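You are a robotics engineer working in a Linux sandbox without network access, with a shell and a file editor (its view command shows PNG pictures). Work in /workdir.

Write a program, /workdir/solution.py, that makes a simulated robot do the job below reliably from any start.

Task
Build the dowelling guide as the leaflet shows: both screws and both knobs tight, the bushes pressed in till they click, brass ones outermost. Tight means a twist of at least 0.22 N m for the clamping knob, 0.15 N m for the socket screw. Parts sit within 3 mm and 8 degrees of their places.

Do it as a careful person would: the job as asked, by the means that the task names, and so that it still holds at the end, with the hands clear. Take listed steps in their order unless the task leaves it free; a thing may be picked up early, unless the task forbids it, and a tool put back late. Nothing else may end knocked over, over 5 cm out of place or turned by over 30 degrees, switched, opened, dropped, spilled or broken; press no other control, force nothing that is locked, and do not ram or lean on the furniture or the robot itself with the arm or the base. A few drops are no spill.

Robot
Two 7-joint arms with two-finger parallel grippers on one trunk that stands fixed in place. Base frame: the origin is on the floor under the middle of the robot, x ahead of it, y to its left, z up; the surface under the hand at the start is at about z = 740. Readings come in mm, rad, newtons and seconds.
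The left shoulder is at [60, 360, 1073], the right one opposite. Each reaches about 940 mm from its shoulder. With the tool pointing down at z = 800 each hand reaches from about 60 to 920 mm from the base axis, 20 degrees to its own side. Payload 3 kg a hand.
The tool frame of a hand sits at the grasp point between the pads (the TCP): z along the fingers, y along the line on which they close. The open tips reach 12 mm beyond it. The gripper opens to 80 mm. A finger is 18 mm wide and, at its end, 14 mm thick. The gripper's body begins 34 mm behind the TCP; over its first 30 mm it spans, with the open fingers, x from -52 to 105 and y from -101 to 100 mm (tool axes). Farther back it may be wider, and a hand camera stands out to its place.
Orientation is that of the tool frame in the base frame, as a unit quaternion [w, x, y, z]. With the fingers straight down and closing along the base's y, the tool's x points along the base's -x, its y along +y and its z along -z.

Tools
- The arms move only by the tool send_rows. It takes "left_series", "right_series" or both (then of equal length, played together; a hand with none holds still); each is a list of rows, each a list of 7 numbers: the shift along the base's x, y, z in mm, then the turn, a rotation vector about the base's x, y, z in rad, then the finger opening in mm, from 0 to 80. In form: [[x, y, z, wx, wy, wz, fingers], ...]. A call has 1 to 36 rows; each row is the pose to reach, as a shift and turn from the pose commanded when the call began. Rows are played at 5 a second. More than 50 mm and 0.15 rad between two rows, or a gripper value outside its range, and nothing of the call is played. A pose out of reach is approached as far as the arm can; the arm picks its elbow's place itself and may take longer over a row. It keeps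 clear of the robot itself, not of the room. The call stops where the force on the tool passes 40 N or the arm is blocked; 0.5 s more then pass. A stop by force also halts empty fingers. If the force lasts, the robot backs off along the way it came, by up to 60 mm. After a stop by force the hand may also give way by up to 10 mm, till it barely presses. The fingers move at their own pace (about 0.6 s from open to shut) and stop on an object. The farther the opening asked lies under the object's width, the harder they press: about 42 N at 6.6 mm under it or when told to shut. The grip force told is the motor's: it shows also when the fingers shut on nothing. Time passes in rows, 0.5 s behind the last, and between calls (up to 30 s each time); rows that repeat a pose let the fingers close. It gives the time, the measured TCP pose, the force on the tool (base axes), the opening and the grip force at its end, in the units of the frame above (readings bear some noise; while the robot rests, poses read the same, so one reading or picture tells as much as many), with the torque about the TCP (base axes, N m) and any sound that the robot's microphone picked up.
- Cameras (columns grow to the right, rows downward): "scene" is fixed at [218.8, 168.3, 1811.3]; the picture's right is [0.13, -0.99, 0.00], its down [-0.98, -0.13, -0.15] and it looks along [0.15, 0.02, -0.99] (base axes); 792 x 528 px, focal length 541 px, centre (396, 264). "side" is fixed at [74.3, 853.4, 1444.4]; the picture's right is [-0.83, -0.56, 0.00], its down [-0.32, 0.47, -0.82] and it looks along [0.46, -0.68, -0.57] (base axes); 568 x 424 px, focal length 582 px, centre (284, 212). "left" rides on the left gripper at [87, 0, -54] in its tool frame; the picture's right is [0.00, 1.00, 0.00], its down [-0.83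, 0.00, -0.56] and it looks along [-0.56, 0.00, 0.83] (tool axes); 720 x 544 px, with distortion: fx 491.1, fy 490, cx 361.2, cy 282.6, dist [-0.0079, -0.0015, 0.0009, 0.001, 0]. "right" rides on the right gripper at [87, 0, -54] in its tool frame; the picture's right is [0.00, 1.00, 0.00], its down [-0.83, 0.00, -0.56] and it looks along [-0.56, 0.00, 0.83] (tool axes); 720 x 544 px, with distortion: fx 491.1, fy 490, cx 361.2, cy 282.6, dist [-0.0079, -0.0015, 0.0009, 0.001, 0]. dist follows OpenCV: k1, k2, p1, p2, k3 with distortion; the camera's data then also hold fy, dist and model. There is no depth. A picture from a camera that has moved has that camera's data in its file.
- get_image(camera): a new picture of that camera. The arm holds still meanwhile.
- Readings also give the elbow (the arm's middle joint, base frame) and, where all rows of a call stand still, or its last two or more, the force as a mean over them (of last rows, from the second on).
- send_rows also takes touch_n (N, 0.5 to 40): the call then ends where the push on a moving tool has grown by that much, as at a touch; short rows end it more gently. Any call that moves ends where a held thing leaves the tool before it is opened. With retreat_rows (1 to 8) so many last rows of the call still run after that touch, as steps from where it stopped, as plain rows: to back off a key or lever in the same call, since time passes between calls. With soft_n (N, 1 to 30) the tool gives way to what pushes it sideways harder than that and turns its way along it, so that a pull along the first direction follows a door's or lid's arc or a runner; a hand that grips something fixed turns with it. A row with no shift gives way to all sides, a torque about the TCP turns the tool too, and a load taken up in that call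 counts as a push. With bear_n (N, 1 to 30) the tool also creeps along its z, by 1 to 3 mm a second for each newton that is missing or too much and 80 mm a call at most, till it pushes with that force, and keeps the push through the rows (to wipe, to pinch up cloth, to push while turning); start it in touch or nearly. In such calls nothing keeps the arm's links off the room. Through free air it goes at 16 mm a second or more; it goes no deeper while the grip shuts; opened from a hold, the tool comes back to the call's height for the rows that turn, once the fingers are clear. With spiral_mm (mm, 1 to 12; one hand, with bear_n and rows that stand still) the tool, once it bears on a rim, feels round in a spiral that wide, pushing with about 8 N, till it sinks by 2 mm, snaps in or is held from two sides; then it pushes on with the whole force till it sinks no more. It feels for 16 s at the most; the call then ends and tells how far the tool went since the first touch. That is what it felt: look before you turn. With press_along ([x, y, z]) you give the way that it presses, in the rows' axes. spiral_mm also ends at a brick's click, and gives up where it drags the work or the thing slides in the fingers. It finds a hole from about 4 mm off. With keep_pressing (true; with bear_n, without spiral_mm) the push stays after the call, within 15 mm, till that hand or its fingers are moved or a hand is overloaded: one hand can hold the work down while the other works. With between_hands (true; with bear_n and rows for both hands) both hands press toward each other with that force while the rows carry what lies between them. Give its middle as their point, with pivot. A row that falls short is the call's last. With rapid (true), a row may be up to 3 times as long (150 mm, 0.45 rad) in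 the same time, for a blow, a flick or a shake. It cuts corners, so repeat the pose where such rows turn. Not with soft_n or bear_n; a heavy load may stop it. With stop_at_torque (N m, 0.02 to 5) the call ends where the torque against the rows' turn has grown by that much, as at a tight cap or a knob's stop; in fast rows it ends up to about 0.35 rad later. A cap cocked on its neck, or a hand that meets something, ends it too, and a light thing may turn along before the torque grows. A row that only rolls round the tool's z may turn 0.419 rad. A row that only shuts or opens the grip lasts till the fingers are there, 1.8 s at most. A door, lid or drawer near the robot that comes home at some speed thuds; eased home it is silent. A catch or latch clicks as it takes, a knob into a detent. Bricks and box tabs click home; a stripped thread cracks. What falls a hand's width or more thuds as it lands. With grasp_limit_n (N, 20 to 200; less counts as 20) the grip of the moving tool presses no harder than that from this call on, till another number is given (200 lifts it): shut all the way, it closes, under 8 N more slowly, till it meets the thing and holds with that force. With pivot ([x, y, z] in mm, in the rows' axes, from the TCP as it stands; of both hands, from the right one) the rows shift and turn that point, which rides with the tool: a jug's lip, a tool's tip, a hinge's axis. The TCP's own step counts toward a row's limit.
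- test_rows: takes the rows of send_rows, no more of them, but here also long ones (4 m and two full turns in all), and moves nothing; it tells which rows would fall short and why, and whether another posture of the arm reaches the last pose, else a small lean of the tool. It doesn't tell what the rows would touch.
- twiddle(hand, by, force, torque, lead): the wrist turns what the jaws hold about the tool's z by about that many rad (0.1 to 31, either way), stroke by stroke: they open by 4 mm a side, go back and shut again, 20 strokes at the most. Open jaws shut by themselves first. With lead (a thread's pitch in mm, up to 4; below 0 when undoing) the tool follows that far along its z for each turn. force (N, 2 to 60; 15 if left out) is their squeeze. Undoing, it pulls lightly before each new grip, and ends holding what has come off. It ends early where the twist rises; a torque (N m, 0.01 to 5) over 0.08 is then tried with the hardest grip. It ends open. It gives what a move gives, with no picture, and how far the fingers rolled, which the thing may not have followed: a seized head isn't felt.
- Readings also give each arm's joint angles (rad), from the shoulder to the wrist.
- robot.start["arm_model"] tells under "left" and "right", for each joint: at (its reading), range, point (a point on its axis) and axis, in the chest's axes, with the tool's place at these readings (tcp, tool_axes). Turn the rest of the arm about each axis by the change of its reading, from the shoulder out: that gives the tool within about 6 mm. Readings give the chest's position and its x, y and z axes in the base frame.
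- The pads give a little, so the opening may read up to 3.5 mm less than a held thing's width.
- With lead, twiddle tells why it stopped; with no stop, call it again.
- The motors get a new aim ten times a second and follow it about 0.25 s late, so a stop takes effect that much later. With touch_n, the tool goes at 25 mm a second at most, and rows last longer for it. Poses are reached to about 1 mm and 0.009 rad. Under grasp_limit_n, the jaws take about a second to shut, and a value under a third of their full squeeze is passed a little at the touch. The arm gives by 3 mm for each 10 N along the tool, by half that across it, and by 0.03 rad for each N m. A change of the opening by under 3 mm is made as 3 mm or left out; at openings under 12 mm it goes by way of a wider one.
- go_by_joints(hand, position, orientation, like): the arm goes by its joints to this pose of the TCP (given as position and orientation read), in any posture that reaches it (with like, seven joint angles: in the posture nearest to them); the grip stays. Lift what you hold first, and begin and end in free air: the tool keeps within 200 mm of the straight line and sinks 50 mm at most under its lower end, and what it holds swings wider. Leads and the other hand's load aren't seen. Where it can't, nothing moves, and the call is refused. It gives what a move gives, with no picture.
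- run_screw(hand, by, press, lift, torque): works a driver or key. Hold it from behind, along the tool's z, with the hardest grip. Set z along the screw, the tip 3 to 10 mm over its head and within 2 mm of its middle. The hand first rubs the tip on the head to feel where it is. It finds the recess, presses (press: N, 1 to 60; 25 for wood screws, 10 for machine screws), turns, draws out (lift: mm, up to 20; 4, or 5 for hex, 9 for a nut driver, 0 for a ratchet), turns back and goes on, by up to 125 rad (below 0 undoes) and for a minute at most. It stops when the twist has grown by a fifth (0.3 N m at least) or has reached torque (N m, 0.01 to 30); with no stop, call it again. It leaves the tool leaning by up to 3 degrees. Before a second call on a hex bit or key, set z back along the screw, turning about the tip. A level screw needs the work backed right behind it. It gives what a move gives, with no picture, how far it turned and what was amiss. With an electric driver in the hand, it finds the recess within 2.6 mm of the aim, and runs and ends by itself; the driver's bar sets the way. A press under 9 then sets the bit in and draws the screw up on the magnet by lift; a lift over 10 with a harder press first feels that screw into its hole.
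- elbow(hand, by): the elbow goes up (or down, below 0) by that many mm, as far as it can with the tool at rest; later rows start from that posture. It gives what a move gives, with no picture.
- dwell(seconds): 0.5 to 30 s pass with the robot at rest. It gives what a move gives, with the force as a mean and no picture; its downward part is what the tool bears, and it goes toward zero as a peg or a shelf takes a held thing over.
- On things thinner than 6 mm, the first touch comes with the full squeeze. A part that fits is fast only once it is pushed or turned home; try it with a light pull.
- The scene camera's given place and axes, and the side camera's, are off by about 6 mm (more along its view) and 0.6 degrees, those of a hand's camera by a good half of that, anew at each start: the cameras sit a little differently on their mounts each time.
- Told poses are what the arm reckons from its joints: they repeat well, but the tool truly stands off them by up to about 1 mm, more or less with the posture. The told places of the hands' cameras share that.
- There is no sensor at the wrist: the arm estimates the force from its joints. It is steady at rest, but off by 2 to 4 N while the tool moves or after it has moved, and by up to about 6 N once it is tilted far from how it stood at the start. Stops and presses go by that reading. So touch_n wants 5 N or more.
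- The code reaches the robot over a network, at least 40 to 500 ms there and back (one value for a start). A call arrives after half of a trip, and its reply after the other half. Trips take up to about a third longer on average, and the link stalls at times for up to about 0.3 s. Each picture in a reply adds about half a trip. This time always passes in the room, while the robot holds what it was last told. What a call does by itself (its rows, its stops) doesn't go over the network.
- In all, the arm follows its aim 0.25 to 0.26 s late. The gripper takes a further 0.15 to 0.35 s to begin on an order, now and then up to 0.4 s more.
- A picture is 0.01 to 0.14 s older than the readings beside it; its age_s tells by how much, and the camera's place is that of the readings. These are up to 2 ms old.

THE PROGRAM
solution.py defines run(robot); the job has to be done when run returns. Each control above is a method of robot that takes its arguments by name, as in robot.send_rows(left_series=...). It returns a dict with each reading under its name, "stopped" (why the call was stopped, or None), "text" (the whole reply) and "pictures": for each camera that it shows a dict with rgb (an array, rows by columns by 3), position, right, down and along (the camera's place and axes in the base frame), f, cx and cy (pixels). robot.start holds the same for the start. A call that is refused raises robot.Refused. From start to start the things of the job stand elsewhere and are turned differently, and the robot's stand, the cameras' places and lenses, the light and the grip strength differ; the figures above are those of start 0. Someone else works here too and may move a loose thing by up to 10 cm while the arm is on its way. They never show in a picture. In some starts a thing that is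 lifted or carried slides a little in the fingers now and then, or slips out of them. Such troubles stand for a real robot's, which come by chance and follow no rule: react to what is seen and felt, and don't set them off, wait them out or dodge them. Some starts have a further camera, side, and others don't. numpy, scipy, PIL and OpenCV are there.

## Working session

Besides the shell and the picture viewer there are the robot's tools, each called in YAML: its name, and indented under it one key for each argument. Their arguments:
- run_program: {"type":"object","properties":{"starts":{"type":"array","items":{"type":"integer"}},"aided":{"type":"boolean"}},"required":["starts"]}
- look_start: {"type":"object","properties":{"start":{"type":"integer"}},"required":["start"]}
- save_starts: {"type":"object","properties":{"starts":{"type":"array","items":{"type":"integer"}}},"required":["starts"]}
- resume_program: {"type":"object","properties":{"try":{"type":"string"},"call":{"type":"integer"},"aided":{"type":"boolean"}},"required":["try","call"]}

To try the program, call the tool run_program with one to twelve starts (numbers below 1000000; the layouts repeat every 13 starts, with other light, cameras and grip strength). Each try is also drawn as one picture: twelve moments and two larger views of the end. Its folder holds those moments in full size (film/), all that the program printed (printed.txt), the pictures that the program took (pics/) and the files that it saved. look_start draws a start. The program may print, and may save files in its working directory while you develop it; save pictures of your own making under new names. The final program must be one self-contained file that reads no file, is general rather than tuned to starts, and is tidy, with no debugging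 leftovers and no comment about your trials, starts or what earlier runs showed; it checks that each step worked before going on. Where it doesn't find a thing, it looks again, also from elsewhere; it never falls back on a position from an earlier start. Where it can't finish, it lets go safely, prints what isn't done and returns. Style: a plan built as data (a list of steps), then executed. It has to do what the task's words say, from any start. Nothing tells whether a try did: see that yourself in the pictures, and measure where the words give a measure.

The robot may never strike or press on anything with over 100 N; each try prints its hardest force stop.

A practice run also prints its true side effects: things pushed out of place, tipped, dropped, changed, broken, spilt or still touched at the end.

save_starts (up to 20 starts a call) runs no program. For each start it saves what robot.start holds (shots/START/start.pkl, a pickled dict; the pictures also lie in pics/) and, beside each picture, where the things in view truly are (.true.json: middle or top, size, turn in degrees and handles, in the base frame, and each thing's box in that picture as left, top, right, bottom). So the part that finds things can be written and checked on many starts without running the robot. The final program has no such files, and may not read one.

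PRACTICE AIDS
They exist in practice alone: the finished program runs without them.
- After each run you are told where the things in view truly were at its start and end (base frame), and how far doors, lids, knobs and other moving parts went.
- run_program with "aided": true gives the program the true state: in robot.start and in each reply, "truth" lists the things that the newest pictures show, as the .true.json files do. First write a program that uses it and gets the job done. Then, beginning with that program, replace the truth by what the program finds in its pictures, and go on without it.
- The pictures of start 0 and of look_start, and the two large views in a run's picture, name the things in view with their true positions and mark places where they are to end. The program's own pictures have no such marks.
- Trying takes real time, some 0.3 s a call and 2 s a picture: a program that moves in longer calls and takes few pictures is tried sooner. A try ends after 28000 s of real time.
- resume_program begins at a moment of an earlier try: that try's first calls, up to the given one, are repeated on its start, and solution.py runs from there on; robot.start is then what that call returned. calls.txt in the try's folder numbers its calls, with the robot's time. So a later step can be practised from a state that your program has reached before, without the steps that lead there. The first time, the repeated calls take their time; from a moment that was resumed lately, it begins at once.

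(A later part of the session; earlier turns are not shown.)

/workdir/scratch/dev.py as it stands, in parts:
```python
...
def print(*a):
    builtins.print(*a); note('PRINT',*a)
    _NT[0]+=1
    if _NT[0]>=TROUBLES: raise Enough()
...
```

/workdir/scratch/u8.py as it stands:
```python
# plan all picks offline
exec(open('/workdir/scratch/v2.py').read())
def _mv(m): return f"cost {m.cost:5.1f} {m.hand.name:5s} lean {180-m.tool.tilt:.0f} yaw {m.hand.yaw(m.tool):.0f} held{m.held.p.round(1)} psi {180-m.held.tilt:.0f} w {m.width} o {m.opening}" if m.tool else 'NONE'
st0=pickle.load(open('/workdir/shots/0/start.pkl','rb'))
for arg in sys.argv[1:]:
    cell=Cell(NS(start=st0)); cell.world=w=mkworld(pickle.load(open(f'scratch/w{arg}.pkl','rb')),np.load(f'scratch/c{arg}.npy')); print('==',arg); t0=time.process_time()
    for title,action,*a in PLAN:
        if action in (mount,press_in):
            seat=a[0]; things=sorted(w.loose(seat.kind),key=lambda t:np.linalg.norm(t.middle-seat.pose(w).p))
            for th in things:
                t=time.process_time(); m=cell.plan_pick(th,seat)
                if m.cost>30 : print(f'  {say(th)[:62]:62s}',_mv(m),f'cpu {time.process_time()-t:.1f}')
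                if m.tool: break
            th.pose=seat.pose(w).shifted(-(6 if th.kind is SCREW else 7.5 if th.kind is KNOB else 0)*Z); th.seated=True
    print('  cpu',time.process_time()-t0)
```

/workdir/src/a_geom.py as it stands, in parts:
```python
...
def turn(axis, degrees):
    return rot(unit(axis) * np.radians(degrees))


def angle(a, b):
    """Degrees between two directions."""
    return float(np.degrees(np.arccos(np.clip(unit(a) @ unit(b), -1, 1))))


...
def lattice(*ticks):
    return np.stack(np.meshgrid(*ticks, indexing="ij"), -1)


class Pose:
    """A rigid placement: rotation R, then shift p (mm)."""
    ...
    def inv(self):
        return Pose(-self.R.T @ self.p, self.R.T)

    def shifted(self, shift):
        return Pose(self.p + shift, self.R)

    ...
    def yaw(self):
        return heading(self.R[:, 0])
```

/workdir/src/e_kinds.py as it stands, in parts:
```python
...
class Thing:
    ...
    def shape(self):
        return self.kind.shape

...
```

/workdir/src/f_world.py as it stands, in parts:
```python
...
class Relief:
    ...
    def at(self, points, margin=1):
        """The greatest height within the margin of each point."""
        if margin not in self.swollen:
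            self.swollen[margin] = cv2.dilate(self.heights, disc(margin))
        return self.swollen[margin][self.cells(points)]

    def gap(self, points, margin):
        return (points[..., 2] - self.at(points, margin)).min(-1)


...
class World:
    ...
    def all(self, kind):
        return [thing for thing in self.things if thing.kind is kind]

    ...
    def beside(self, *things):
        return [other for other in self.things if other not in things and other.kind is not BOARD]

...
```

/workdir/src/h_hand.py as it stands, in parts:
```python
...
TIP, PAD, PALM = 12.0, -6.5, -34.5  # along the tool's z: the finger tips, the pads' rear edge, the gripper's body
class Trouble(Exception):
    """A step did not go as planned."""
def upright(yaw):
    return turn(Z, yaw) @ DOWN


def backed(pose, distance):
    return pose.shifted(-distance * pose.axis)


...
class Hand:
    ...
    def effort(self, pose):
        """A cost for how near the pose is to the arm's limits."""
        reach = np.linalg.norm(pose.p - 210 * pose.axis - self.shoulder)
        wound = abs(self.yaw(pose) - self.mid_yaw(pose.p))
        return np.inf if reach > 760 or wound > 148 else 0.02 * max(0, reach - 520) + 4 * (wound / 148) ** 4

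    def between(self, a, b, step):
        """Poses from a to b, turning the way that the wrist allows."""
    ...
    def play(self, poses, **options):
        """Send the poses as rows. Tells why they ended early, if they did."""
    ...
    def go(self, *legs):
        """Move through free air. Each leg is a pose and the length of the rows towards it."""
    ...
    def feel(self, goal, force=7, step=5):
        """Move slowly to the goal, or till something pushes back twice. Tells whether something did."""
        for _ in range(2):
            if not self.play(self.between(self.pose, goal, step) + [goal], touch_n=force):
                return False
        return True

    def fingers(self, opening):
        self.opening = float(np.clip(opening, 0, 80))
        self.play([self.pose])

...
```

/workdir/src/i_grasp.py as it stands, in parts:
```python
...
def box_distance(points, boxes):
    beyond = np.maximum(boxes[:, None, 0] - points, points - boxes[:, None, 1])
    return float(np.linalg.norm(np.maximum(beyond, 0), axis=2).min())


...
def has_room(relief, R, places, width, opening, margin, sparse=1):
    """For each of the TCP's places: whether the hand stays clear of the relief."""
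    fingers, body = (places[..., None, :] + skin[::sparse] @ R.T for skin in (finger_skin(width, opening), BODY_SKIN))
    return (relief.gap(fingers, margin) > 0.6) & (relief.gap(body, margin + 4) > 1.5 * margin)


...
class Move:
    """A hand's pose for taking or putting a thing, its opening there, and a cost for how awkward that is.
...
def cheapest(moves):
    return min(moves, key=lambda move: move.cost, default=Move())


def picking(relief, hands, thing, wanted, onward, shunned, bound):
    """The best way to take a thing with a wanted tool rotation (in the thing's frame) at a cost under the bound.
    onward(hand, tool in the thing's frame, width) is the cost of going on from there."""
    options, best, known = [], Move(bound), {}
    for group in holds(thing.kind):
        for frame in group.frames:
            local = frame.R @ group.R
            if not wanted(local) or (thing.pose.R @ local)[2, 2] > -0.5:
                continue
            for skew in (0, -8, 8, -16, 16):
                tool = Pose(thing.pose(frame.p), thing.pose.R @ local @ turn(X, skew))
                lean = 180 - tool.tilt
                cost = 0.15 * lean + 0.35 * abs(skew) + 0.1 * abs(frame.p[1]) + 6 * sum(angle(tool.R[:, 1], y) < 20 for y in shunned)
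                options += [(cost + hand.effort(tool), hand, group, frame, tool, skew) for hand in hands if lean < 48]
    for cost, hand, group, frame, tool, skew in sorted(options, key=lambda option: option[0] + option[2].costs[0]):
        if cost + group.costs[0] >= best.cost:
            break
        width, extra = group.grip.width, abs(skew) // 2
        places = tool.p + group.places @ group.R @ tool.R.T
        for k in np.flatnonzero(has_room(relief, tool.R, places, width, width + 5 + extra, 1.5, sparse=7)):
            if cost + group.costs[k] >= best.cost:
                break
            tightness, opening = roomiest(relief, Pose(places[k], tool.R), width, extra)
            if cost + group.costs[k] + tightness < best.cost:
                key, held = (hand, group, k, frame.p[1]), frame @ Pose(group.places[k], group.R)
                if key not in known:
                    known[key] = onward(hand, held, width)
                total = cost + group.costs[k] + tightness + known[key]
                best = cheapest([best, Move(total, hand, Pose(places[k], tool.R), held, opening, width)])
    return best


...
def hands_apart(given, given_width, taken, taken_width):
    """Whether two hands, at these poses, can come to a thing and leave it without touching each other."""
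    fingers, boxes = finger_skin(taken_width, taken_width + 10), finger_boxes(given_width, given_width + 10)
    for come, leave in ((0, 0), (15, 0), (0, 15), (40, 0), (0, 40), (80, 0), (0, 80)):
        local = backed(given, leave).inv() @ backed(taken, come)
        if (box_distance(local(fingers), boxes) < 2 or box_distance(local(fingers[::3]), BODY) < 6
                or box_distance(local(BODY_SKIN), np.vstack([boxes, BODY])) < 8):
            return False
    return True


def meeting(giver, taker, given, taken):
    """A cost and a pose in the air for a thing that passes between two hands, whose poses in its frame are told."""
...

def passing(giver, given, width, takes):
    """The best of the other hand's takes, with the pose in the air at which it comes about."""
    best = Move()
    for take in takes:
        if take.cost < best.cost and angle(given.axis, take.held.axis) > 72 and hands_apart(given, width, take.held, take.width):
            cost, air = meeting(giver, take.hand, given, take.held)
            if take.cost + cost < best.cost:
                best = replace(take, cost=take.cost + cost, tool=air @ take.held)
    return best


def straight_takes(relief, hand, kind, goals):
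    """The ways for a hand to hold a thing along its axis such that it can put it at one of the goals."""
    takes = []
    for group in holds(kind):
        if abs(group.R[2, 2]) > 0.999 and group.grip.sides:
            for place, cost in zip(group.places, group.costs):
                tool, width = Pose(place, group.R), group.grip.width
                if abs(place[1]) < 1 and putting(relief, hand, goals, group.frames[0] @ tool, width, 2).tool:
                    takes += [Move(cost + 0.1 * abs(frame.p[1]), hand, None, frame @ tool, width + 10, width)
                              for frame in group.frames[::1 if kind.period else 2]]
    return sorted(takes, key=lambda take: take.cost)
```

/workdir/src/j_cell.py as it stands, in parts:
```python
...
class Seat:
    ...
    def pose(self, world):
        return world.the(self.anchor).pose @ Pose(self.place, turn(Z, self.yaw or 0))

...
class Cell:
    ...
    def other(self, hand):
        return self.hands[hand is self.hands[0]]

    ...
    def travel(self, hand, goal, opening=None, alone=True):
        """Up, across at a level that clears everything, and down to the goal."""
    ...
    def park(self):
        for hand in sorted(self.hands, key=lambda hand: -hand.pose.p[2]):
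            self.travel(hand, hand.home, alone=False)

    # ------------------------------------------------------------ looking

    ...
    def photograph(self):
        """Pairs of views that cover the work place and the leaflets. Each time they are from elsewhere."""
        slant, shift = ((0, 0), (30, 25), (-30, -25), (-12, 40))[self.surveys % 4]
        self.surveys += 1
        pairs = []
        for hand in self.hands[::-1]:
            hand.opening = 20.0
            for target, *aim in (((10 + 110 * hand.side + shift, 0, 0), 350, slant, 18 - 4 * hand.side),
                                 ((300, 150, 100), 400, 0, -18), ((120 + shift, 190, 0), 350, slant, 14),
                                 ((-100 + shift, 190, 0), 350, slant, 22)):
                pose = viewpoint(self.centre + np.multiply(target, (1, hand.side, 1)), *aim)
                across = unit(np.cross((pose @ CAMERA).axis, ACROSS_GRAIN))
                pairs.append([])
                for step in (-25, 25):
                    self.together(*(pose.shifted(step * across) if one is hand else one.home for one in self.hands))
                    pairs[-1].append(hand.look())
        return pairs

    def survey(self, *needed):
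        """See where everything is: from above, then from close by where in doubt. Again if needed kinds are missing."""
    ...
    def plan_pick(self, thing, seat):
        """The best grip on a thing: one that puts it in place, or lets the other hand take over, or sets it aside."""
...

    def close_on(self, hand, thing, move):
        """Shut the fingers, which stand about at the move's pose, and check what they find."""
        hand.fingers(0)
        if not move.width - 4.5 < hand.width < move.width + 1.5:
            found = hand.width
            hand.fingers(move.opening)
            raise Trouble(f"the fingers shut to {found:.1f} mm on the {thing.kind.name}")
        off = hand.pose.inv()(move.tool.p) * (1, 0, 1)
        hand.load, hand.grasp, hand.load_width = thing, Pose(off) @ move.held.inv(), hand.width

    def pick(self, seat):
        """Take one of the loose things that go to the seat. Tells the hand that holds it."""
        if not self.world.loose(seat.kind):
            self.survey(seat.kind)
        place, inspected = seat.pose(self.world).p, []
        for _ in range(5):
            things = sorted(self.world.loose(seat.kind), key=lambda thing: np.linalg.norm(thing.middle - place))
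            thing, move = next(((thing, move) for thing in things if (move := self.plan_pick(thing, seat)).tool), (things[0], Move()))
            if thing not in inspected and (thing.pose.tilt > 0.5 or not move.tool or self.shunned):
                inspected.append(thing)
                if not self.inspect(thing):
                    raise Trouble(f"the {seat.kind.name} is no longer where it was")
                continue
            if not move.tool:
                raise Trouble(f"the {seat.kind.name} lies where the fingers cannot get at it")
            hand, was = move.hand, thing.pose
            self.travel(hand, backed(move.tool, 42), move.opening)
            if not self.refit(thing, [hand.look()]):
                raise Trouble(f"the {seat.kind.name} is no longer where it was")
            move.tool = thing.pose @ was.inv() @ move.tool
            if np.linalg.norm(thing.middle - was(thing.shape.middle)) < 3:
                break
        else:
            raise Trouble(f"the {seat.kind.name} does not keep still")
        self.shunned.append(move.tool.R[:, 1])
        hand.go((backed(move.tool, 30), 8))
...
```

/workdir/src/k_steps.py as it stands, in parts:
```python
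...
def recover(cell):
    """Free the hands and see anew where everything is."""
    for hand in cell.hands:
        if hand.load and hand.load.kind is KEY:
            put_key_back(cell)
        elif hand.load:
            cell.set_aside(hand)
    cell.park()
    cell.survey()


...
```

View /workdir/scratch/o.png

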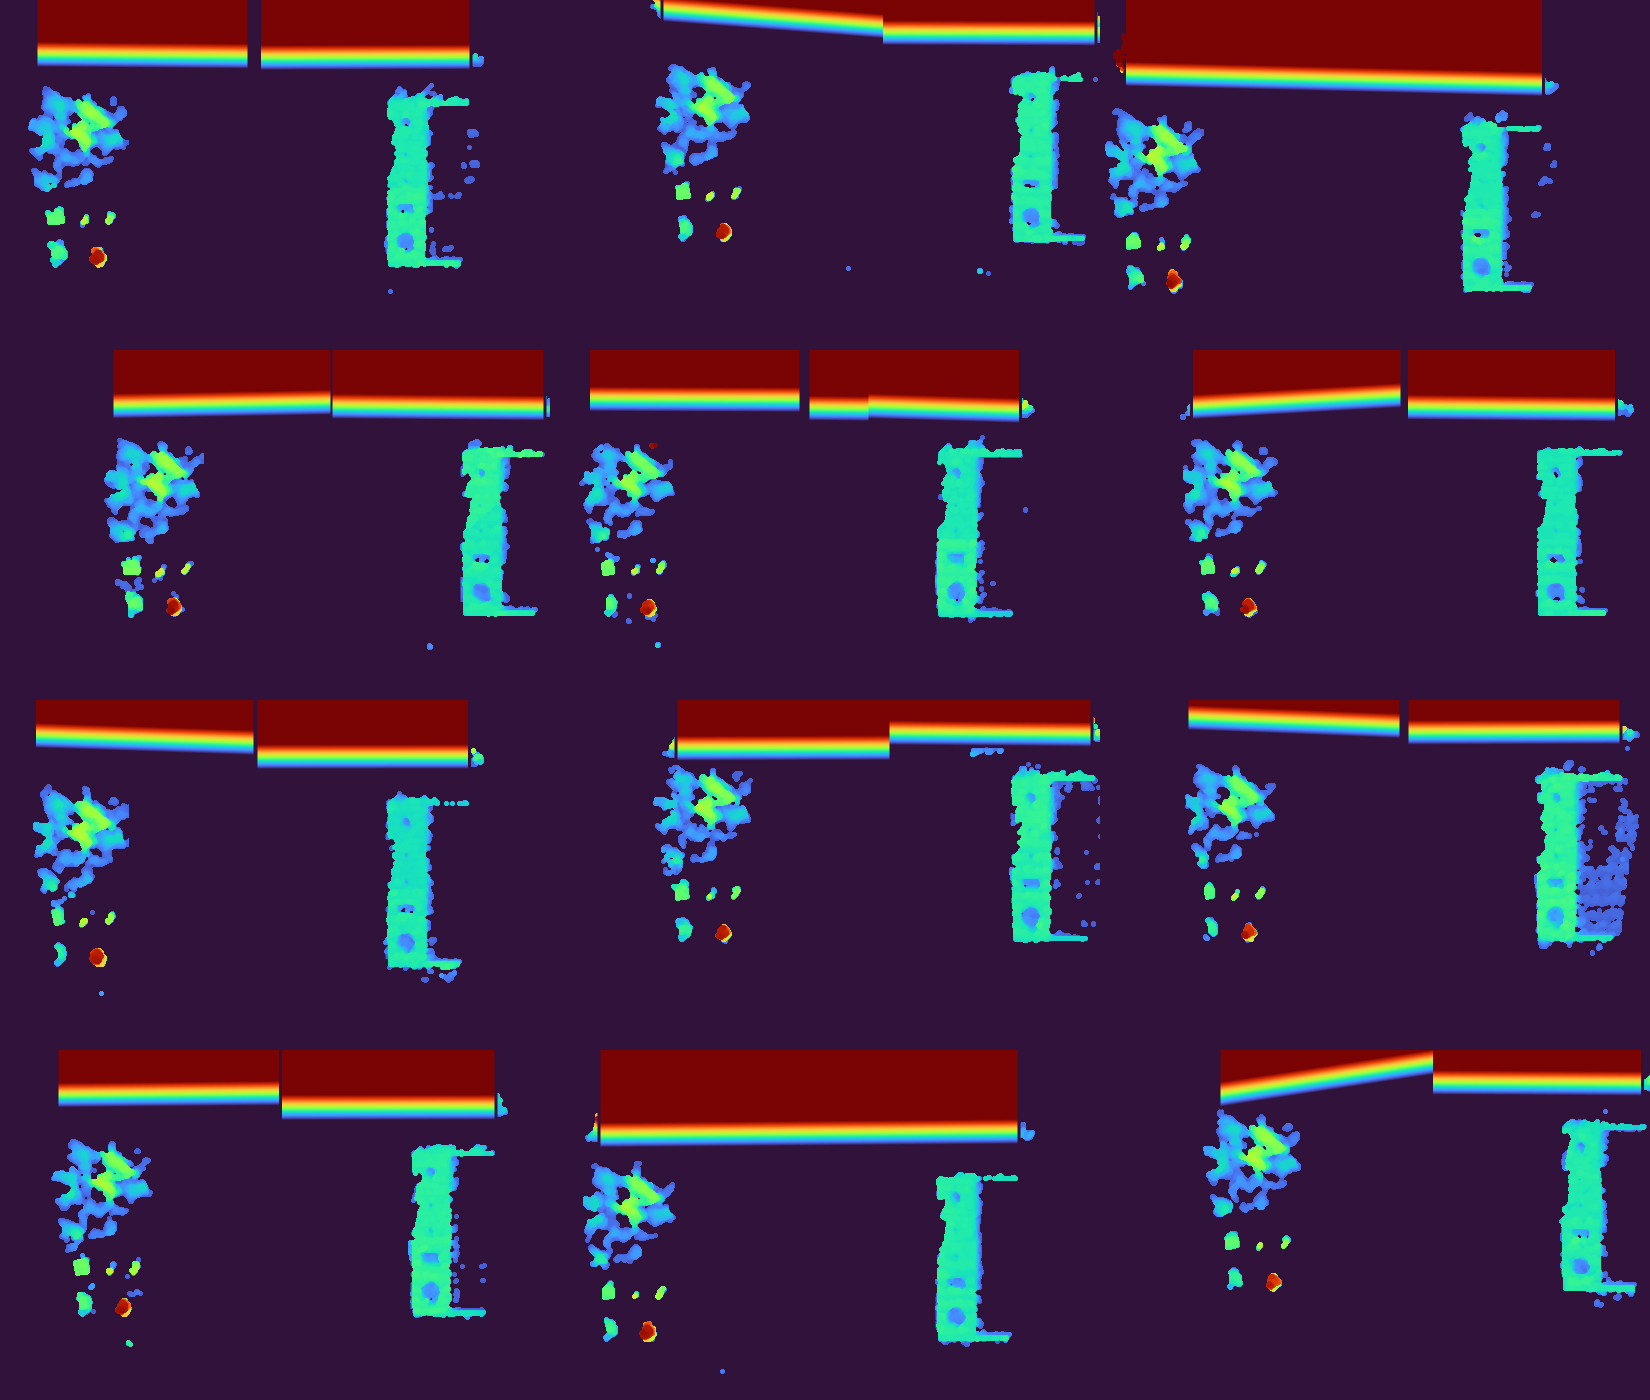

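```bash
cd /workdir; python3 - <<'E'
p='src/i_grasp.py'; s=open(p).read()
s=s.replace('''    options, best, known = [], Move(bound), {}
''','''    options, best, known, least = [], Move(bound), {}, 0
''')
s=s.replace("if cost + group.costs[0] >= best.cost:","if cost + group.costs[0] + least >= best.cost:")
s=s.replace("if cost + group.costs[k] >= best.cost:","if cost + group.costs[k] + least >= best.cost:")
s=s.replace("if cost + group.costs[k] + tightness < best.cost:","if cost + group.costs[k] + tightness + least < best.cost:")
s=s.replace('''                best = cheapest([best, Move(total, hand, Pose(places[k], tool.R), held, opening, width)])
''','''                if total < best.cost:
                    best, least = Move(total, hand, Pose(places[k], tool.R), held, opening, width), min(known.values())
''')
a=s.index("def passing("); b=s.index("def straight_takes")
s=s[:a]+'''def passing(giver, given, width, takes):
    """The first of the other hand's takes that can be done, with its pose in the air."""
    for take in takes:
        if angle(given.axis, take.held.axis) > 72 and hands_apart(given, width, take.held, take.width):
            cost, air = meeting(giver, take.hand, given, take.held)
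            if air:
                return replace(take, cost=take.cost + cost, tool=air @ take.held)
    return Move()


'''+s[b:]
s=s.replace('''    for come, leave in ((0, 0), (15, 0), (0, 15), (40, 0), (0, 40), (80, 0), (0, 80)):
''','''    if box_distance((given.inv() @ taken)(fingers[::9]), boxes) < 2:
        return False
    for come, leave in ((0, 0), (15, 0), (0, 15), (40, 0), (0, 40), (80, 0), (0, 80)):
''')
s+='''

def tip_presses(hands, spot):
    """Costs, hands and poses in which the lowest part of the shut finger tips is at the spot."""
    presses, leans = [], [np.eye(3)] + [turn(turn(Z, way) @ X, lean) for lean in (12, 26) for way in range(0, 360, 45)]
    for R in (upright(yaw) @ lean for yaw in range(0, 360, 15) for lean in leans):
        ticks = [[-half * np.sign(rise)] if abs(rise) > 0.02 else [0, -0.6 * half, 0.6 * half] for rise, half in zip(R[2], (8, 13))]
        for x, y in lattice(*ticks).reshape(-1, 2):
            tool = Pose(spot - R @ (x, y, TIP), R)
            presses += [(0.3 * (180 - tool.tilt) + 0.3 * np.hypot(x, y) + hand.effort(tool), hand, tool) for hand in hands]
    return sorted((press for press in presses if press[0] < np.inf), key=lambda press: press[0])


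def drags(fixed, relief, hands, thing):
    """Ways to slide a thing along with the finger tips on its top: a cost, the hand, its first pose and the shift.
    The thing keeps off the fixed relief, the hand off the whole one."""
    skin, steps = thing.pose(thing.shape.skin), np.arange(0, 101, 4)
    tops = skin[skin[:, 2] > skin[:, 2].max() - 0.8]
    presses = cache(lambda *spot: [press for press in tip_presses(hands, spot) if has_room(relief, press[2].R, press[2].p, 0, 0, 2.5)])
    for way in (turn(Z, yaw) @ X for yaw in range(0, 360, 10)):
        gaps = np.array([np.percentile(skin[::5, 2] - fixed.at(skin[::5] + step * way, 1), 1) for step in steps])
        free = steps[np.logical_and.accumulate((gaps > min(gaps[:2].max(), 0) - 1.5) & (gaps < max(gaps[0], 0) + 2))]
        spot = np.round(tops[tops @ way > (tops @ way).max() - 24].mean(0))
        for length in (length for length in (free.max(initial=0), 0.55 * free.max(initial=0)) if length > 12):
            for cost, hand, tool in presses(*spot):
                if has_room(relief, tool.R, tool.p + np.linspace(0, length, 12)[:, None] * way, 0, 0, 2.5).all():
                    yield cost + 0.05 * length, hand, tool, length * way
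                    break
'''
open(p,'w').write(s)
p='src/j_cell.py'; s=open(p).read()
s=s.replace('''    def close_on(self''','''    def plan_drag(self, thing):
        """The best way to slide a thing to where it can be taken. Small loose parts in the way go along."""
        small = [other for other in self.world.beside(thing) if other.kind.tumbles and not other.seated]
        fixed, relief, options = self.relief(thing, *small), self.relief(thing), []
        for cost, hand, tool, shift in drags(fixed, relief, self.hands, thing):
            moved = Thing(thing.kind, thing.pose.shifted(shift))
            bumps = relief.gap(moved.pose(moved.shape.sample), 1) < fixed.gap(moved.pose(moved.shape.sample), 1) - 2
            grip = picking(fixed if bumps else relief, self.hands, moved, lambda R: True, lambda *_: 0, (), 60)
            options.append((cost + 15 * bumps + grip.cost - 0.3 * np.linalg.norm(shift) * (not grip.tool), hand, tool, shift))
        if not options:
            raise Trouble(f"the {thing.kind.name} lies where the fingers cannot get at it")
        return min(options, key=lambda option: option[0])[1:]

    def drag(self, thing):
        hand, tool, shift = self.plan_drag(thing)
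        self.travel(hand, backed(tool, 25), 0)
        hand.go((tool.shifted(8 * Z), 6))
        hand.feel(tool.shifted(-4 * Z), 6, 3)
        pressed = hand.pose.shifted(-2.5 * Z)
        hand.play([pressed] * 2 + hand.between(pressed, pressed.shifted(shift), 4) + [pressed.shifted(shift)], touch_n=25)
        hand.go((hand.pose.shifted(8 * Z), 4), (backed(hand.pose, 30).shifted(8 * Z), 10))
        self.survey(thing.kind)

    def close_on(self''')
s=s.replace('''            if not move.tool:
                raise Trouble(f"the {seat.kind.name} lies where the fingers cannot get at it")
            hand, was''','''            if not move.tool:
                self.drag(thing)
                inspected.clear()
                continue
            hand, was''')
s=s.replace('''        for _ in range(5):
            things = sorted''','''        for _ in range(9):
            things = sorted''')
s=s.replace('''        slant, shift = ((0, 0), (30, 25)''','''        self.park()
        slant, shift = ((0, 0), (30, 25)''')
s=s.replace('''            self.travel(hand, hand.home, alone=False)

    # ---''','''            if np.linalg.norm(hand.pose.p - hand.home.p) > 30:
                self.travel(hand, hand.home, alone=False)

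    # ---''')
open(p,'w').write(s)
p='src/k_steps.py'; s=open(p).read()
s=s.replace("    cell.park()\n    cell.survey()","    cell.survey()")
open(p,'w').write(s)
p='scratch/u8.py'; s=open(p).read()
s=s.replace('''                if m.tool: break
''','''                if m.tool: break
            else:
                th=things[0]; t=time.process_time()
                try:
                    h,tool,sh=cell.plan_drag(th); th.pose=th.pose.shifted(sh); print('     drag',h.name,tool.p,f'lean {180-tool.tilt:.0f} yaw {h.yaw(tool):.0f}',tool.axis,sh,f'cpu {time.process_time()-t:.1f}',_mv(cell.plan_pick(th,seat)))
                except Trouble as e: print('     ',e)
''')
open(p,'w').write(s)
E
(python3 scratch/u8.py {14..18}.0 > scratch/a.txt 2>&1 &  python3 scratch/u8.py {19..25}.0 > scratch/b.txt 2>&1; wait); cat scratch/a.txt scratch/b.txt
```

```text
== 14.0
  stop bar      [669.8 104.2 752. ] yaw 177.9 tilt 0.0           NONE cpu 2.5
     drag left [672. 163. 773.] lean 0 yaw -30 [ 0.  0. -1.] [  0. 100.   0.] cpu 24.0 NONE
  socket screw  [522.1 -92.7 757.1] yaw 8.6 tilt 79.8            NONE cpu 4.7
  socket screw  [296.  -80.5 745.8] yaw -132.6 tilt 88.9         cost  45.6 left  lean 1 yaw -151 held[-10.7   0.   12. ] psi 90 w 8 o 20 cpu 2.8
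  socket screw  [522.1 -92.7 757.1] yaw 8.6 tilt 79.8            NONE cpu 3.7
      the socket screw lies where the fingers cannot get at it
  steel bush    [283.5 142.8 749.9] yaw 77.5 tilt 180.0          cost  37.8 left  lean 0 yaw -88 held[ 0.  -0.  -4.2] psi 180 w 14 o 26 cpu 1.9
  cpu 53.862303542
== 15.0
  socket screw  [567.1  60.7 757.3] yaw -164.5 tilt 81.1         cost  95.5 left  lean 28 yaw -191 held[-9.8  2.6 32.6] psi 52 w 13 o 33 cpu 4.1
  socket screw  [ 488.6 -217.1  756.9] yaw -51.6 tilt 82.7       cost  73.5 right lean 37 yaw 124 held[-12.2   0.   10.7] psi 120 w 8 o 13 cpu 2.0
  knob          [ 340.4 -142.6  758.8] yaw -91.4 tilt 91.5       cost  39.0 right lean 2 yaw 176 held[-3.2  1.9  1.5] psi 90 w 18.2 o 30.2 cpu 3.5
  cpu 21.664193840000003
== 16.0
  socket screw  [643.6 144.6 745.1] yaw -58.1 tilt 83.3          cost  86.0 right lean 37 yaw 147 held[-12.6   0.   13.4] psi 120 w 8 o 17 cpu 2.6
  socket screw  [263.  141.9 747.8] yaw 134.9 tilt 83.1          cost  92.3 left  lean 16 yaw -56 held[-12.1   3.2  26.2] psi 75 w 13 o 25 cpu 3.4
  knob          [646.7  -1.  755. ] yaw 30.8 tilt 53.5           cost  90.2 right lean 8 yaw 5 held[-10.4   0.   24.3] psi 52 w 37.6 o 57.6 cpu 0.7
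  steel bush    [240.    9.7 749.9] yaw 24.3 tilt 180.0          cost  38.0 left  lean 0 yaw -111 held[ 0.  -0.  -4.2] psi 180 w 14 o 26 cpu 1.5
  cpu 14.579847236999996
== 17.0
  socket screw  [ 671.6 -143.1  748.5] yaw 79.1 tilt 81.5        cost 100.4 right lean 10 yaw -7 held[-12.5  -1.6  16. ] psi 90 w 32 o 52 cpu 2.8
  socket screw  [ 541.9 -231.   757.4] yaw -152.9 tilt 81.2      NONE cpu 2.4
     drag right [ 538.85 -232.89  780.44] lean 12 yaw 120 [ 0.18  0.1  -0.98] [-100.    0.    0.] cpu 30.0 cost  48.4 right lean 16 yaw 32 held[-11.    0.   10.5] psi 97 w 8 o 20
  steel bush    [290.6 -77.2 749.9] yaw 179.4 tilt 180.0         cost  37.7 left  lean 0 yaw -106 held[-0.   0.  -4.2] psi 180 w 14 o 26 cpu 1.5
  cpu 50.446951704
== 18.0
  socket screw  [611.2 -44.4 756.7] yaw 79.2 tilt 80.9           cost  93.5 left  lean 10 yaw -72 held[-10.7  -2.9  29.5] psi 82 w 13 o 21 cpu 2.7
Traceback (most recent call last):
  File "/workdir/scratch/u8.py", line 15, in <module>
    th=things[0]; t=time.process_time()
       ~~~~~~^^^
IndexError: list index out of range
== 19.0
  socket screw  [ 617.6 -145.3  757.3] yaw -113.5 tilt 81.7      cost 110.7 left  lean 23 yaw -93 held[-10.8  -2.9  25. ] psi 105 w 13 o 26 cpu 3.4
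  socket screw  [ 539.8 -191.   757.4] yaw 13.9 tilt 80.8        NONE cpu 3.1
      the socket screw lies where the fingers cannot get at it
  brass bush    [ 500.1 -171.2  761.9] yaw -0.8 tilt 0.0         cost  31.3 left  lean 22 yaw -63 held[ 1.5 -2.7 26.4] psi 15 w 19.8 o 35.8 cpu 3.6
  cpu 24.621089007
== 20.0
  socket screw  [671.6  62.3 745.9] yaw -83.6 tilt 90.6          cost  92.6 left  lean 3 yaw 15 held[-10.3  -2.8  28. ] psi 90 w 13 o 29 cpu 3.8
  socket screw  [604.4 -46.8 756.2] yaw -76.5 tilt 83.2          NONE cpu 2.9
     drag right [607.68 -67.73 781.3 ] lean 26 yaw 150 [ 0.11 -0.42 -0.9 ] [27.5  47.63  0.  ] cpu 22.2 cost  44.4 left  lean 1 yaw -71 held[-10.    0.   13.3] psi 83 w 8 o 20
  cpu 43.539655231
== 21.0
  socket screw  [650.4  47.3 756.8] yaw -161.5 tilt 81.8         cost  43.5 left  lean 1 yaw -156 held[-9.1  0.  13.2] psi 83 w 8 o 20 cpu 2.2
  socket screw  [ 451.8 -292.4  758.7] yaw -84.0 tilt 81.6       cost  41.2 right lean 1 yaw -83 held[-7.1  0.  12.9] psi 83 w 8 o 20 cpu 7.4
  cpu 19.625673672999994
== 22.0
  socket screw  [ 594.3 -271.6  756.3] yaw 38.9 tilt 77.7        cost  47.7 right lean 6 yaw 59 held[-10.7  -2.9  13.5] psi 83 w 8 o 24 cpu 0.9
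  socket screw  [ 481.6 -242.6  757.4] yaw -117.4 tilt 81.2      cost  45.9 left  lean 5 yaw -147 held[-10.    0.   13.3] psi 83 w 8 o 20 cpu 9.9
  brass bush    [763.7 -90.7 749. ] yaw -179.0 tilt 177.3        cost  48.0 right lean 10 yaw 1 held[ 6.3 -0.  -4.4] psi 172 w 14 o 26 cpu 1.1
  cpu 20.948385345000005
== 23.0
  stop bar      [701.7 -56.  749. ] yaw 177.2 tilt 0.0           NONE cpu 1.7
     drag left [710.15   1.62 771.4 ] lean 12 yaw -15 [ 0.2  -0.05 -0.98] [  0. 100.   0.] cpu 10.2 cost  32.0 left  lean 16 yaw -93 held[  0.  -30.   24.7] psi 0 w 22 o 35
  socket screw  [ 489.8 -210.   756.8] yaw 151.1 tilt 81.4       cost  99.6 right lean 9 yaw 79 held[-13.8   0.7  16. ] psi 90 w 32 o 52 cpu 3.7
  socket screw  [ 534.4 -221.6  757.1] yaw -13.3 tilt 81.7       cost  89.2 right lean 1 yaw -21 held[-7.8  0.  31.5] psi 83 w 13 o 18 cpu 3.4
  brass bush    [688.5  43.2 749. ] yaw -7.2 tilt 73.0           cost  82.2 left  lean 4 yaw 4 held[-4.7  0.  16.2] psi 75 w 19.8 o 31.8 cpu 5.8
  brass bush    [290.  252.5 749.9] yaw 179.8 tilt 180.0         cost  37.7 left  lean 0 yaw -75 held[ 0.   0.  -4.2] psi 180 w 14 o 26 cpu 0.8
  cpu 33.71179729699999
== 24.0
  socket screw  [565.2 -54.5 757.3] yaw 60.3 tilt 81.2           cost  93.8 left  lean 21 yaw -108 held[-11.2  -3.   28.9] psi 60 w 13 o 29 cpu 3.7
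  socket screw  [ 250.3 -124.8  746.1] yaw -41.7 tilt 73.8       cost  48.2 left  lean 10 yaw -31 held[-10.7  -2.9  13.5] psi 83 w 8 o 24 cpu 3.6
  brass bush    [261.9 328.2 747.4] yaw 89.7 tilt 74.6           cost  84.8 right lean 15 yaw 91 held[-6.7  0.  14.9] psi 90 w 19.8 o 31.8 cpu 4.9
  cpu 22.247726187000012
== 25.0
  socket screw  [ 436.5 -140.5  757.1] yaw 30.3 tilt 82.2        cost  38.8 right lean 3 yaw 49 held[-10.4   0.   10.8] psi 83 w 8 o 20 cpu 0.8
  socket screw  [ 370.3 -160.9  752.5] yaw -8.7 tilt 108.1       cost  41.1 right lean 4 yaw 166 held[-9.9  0.   4.2] psi 105 w 8 o 20 cpu 2.2
  cpu 13.323037241999998
```

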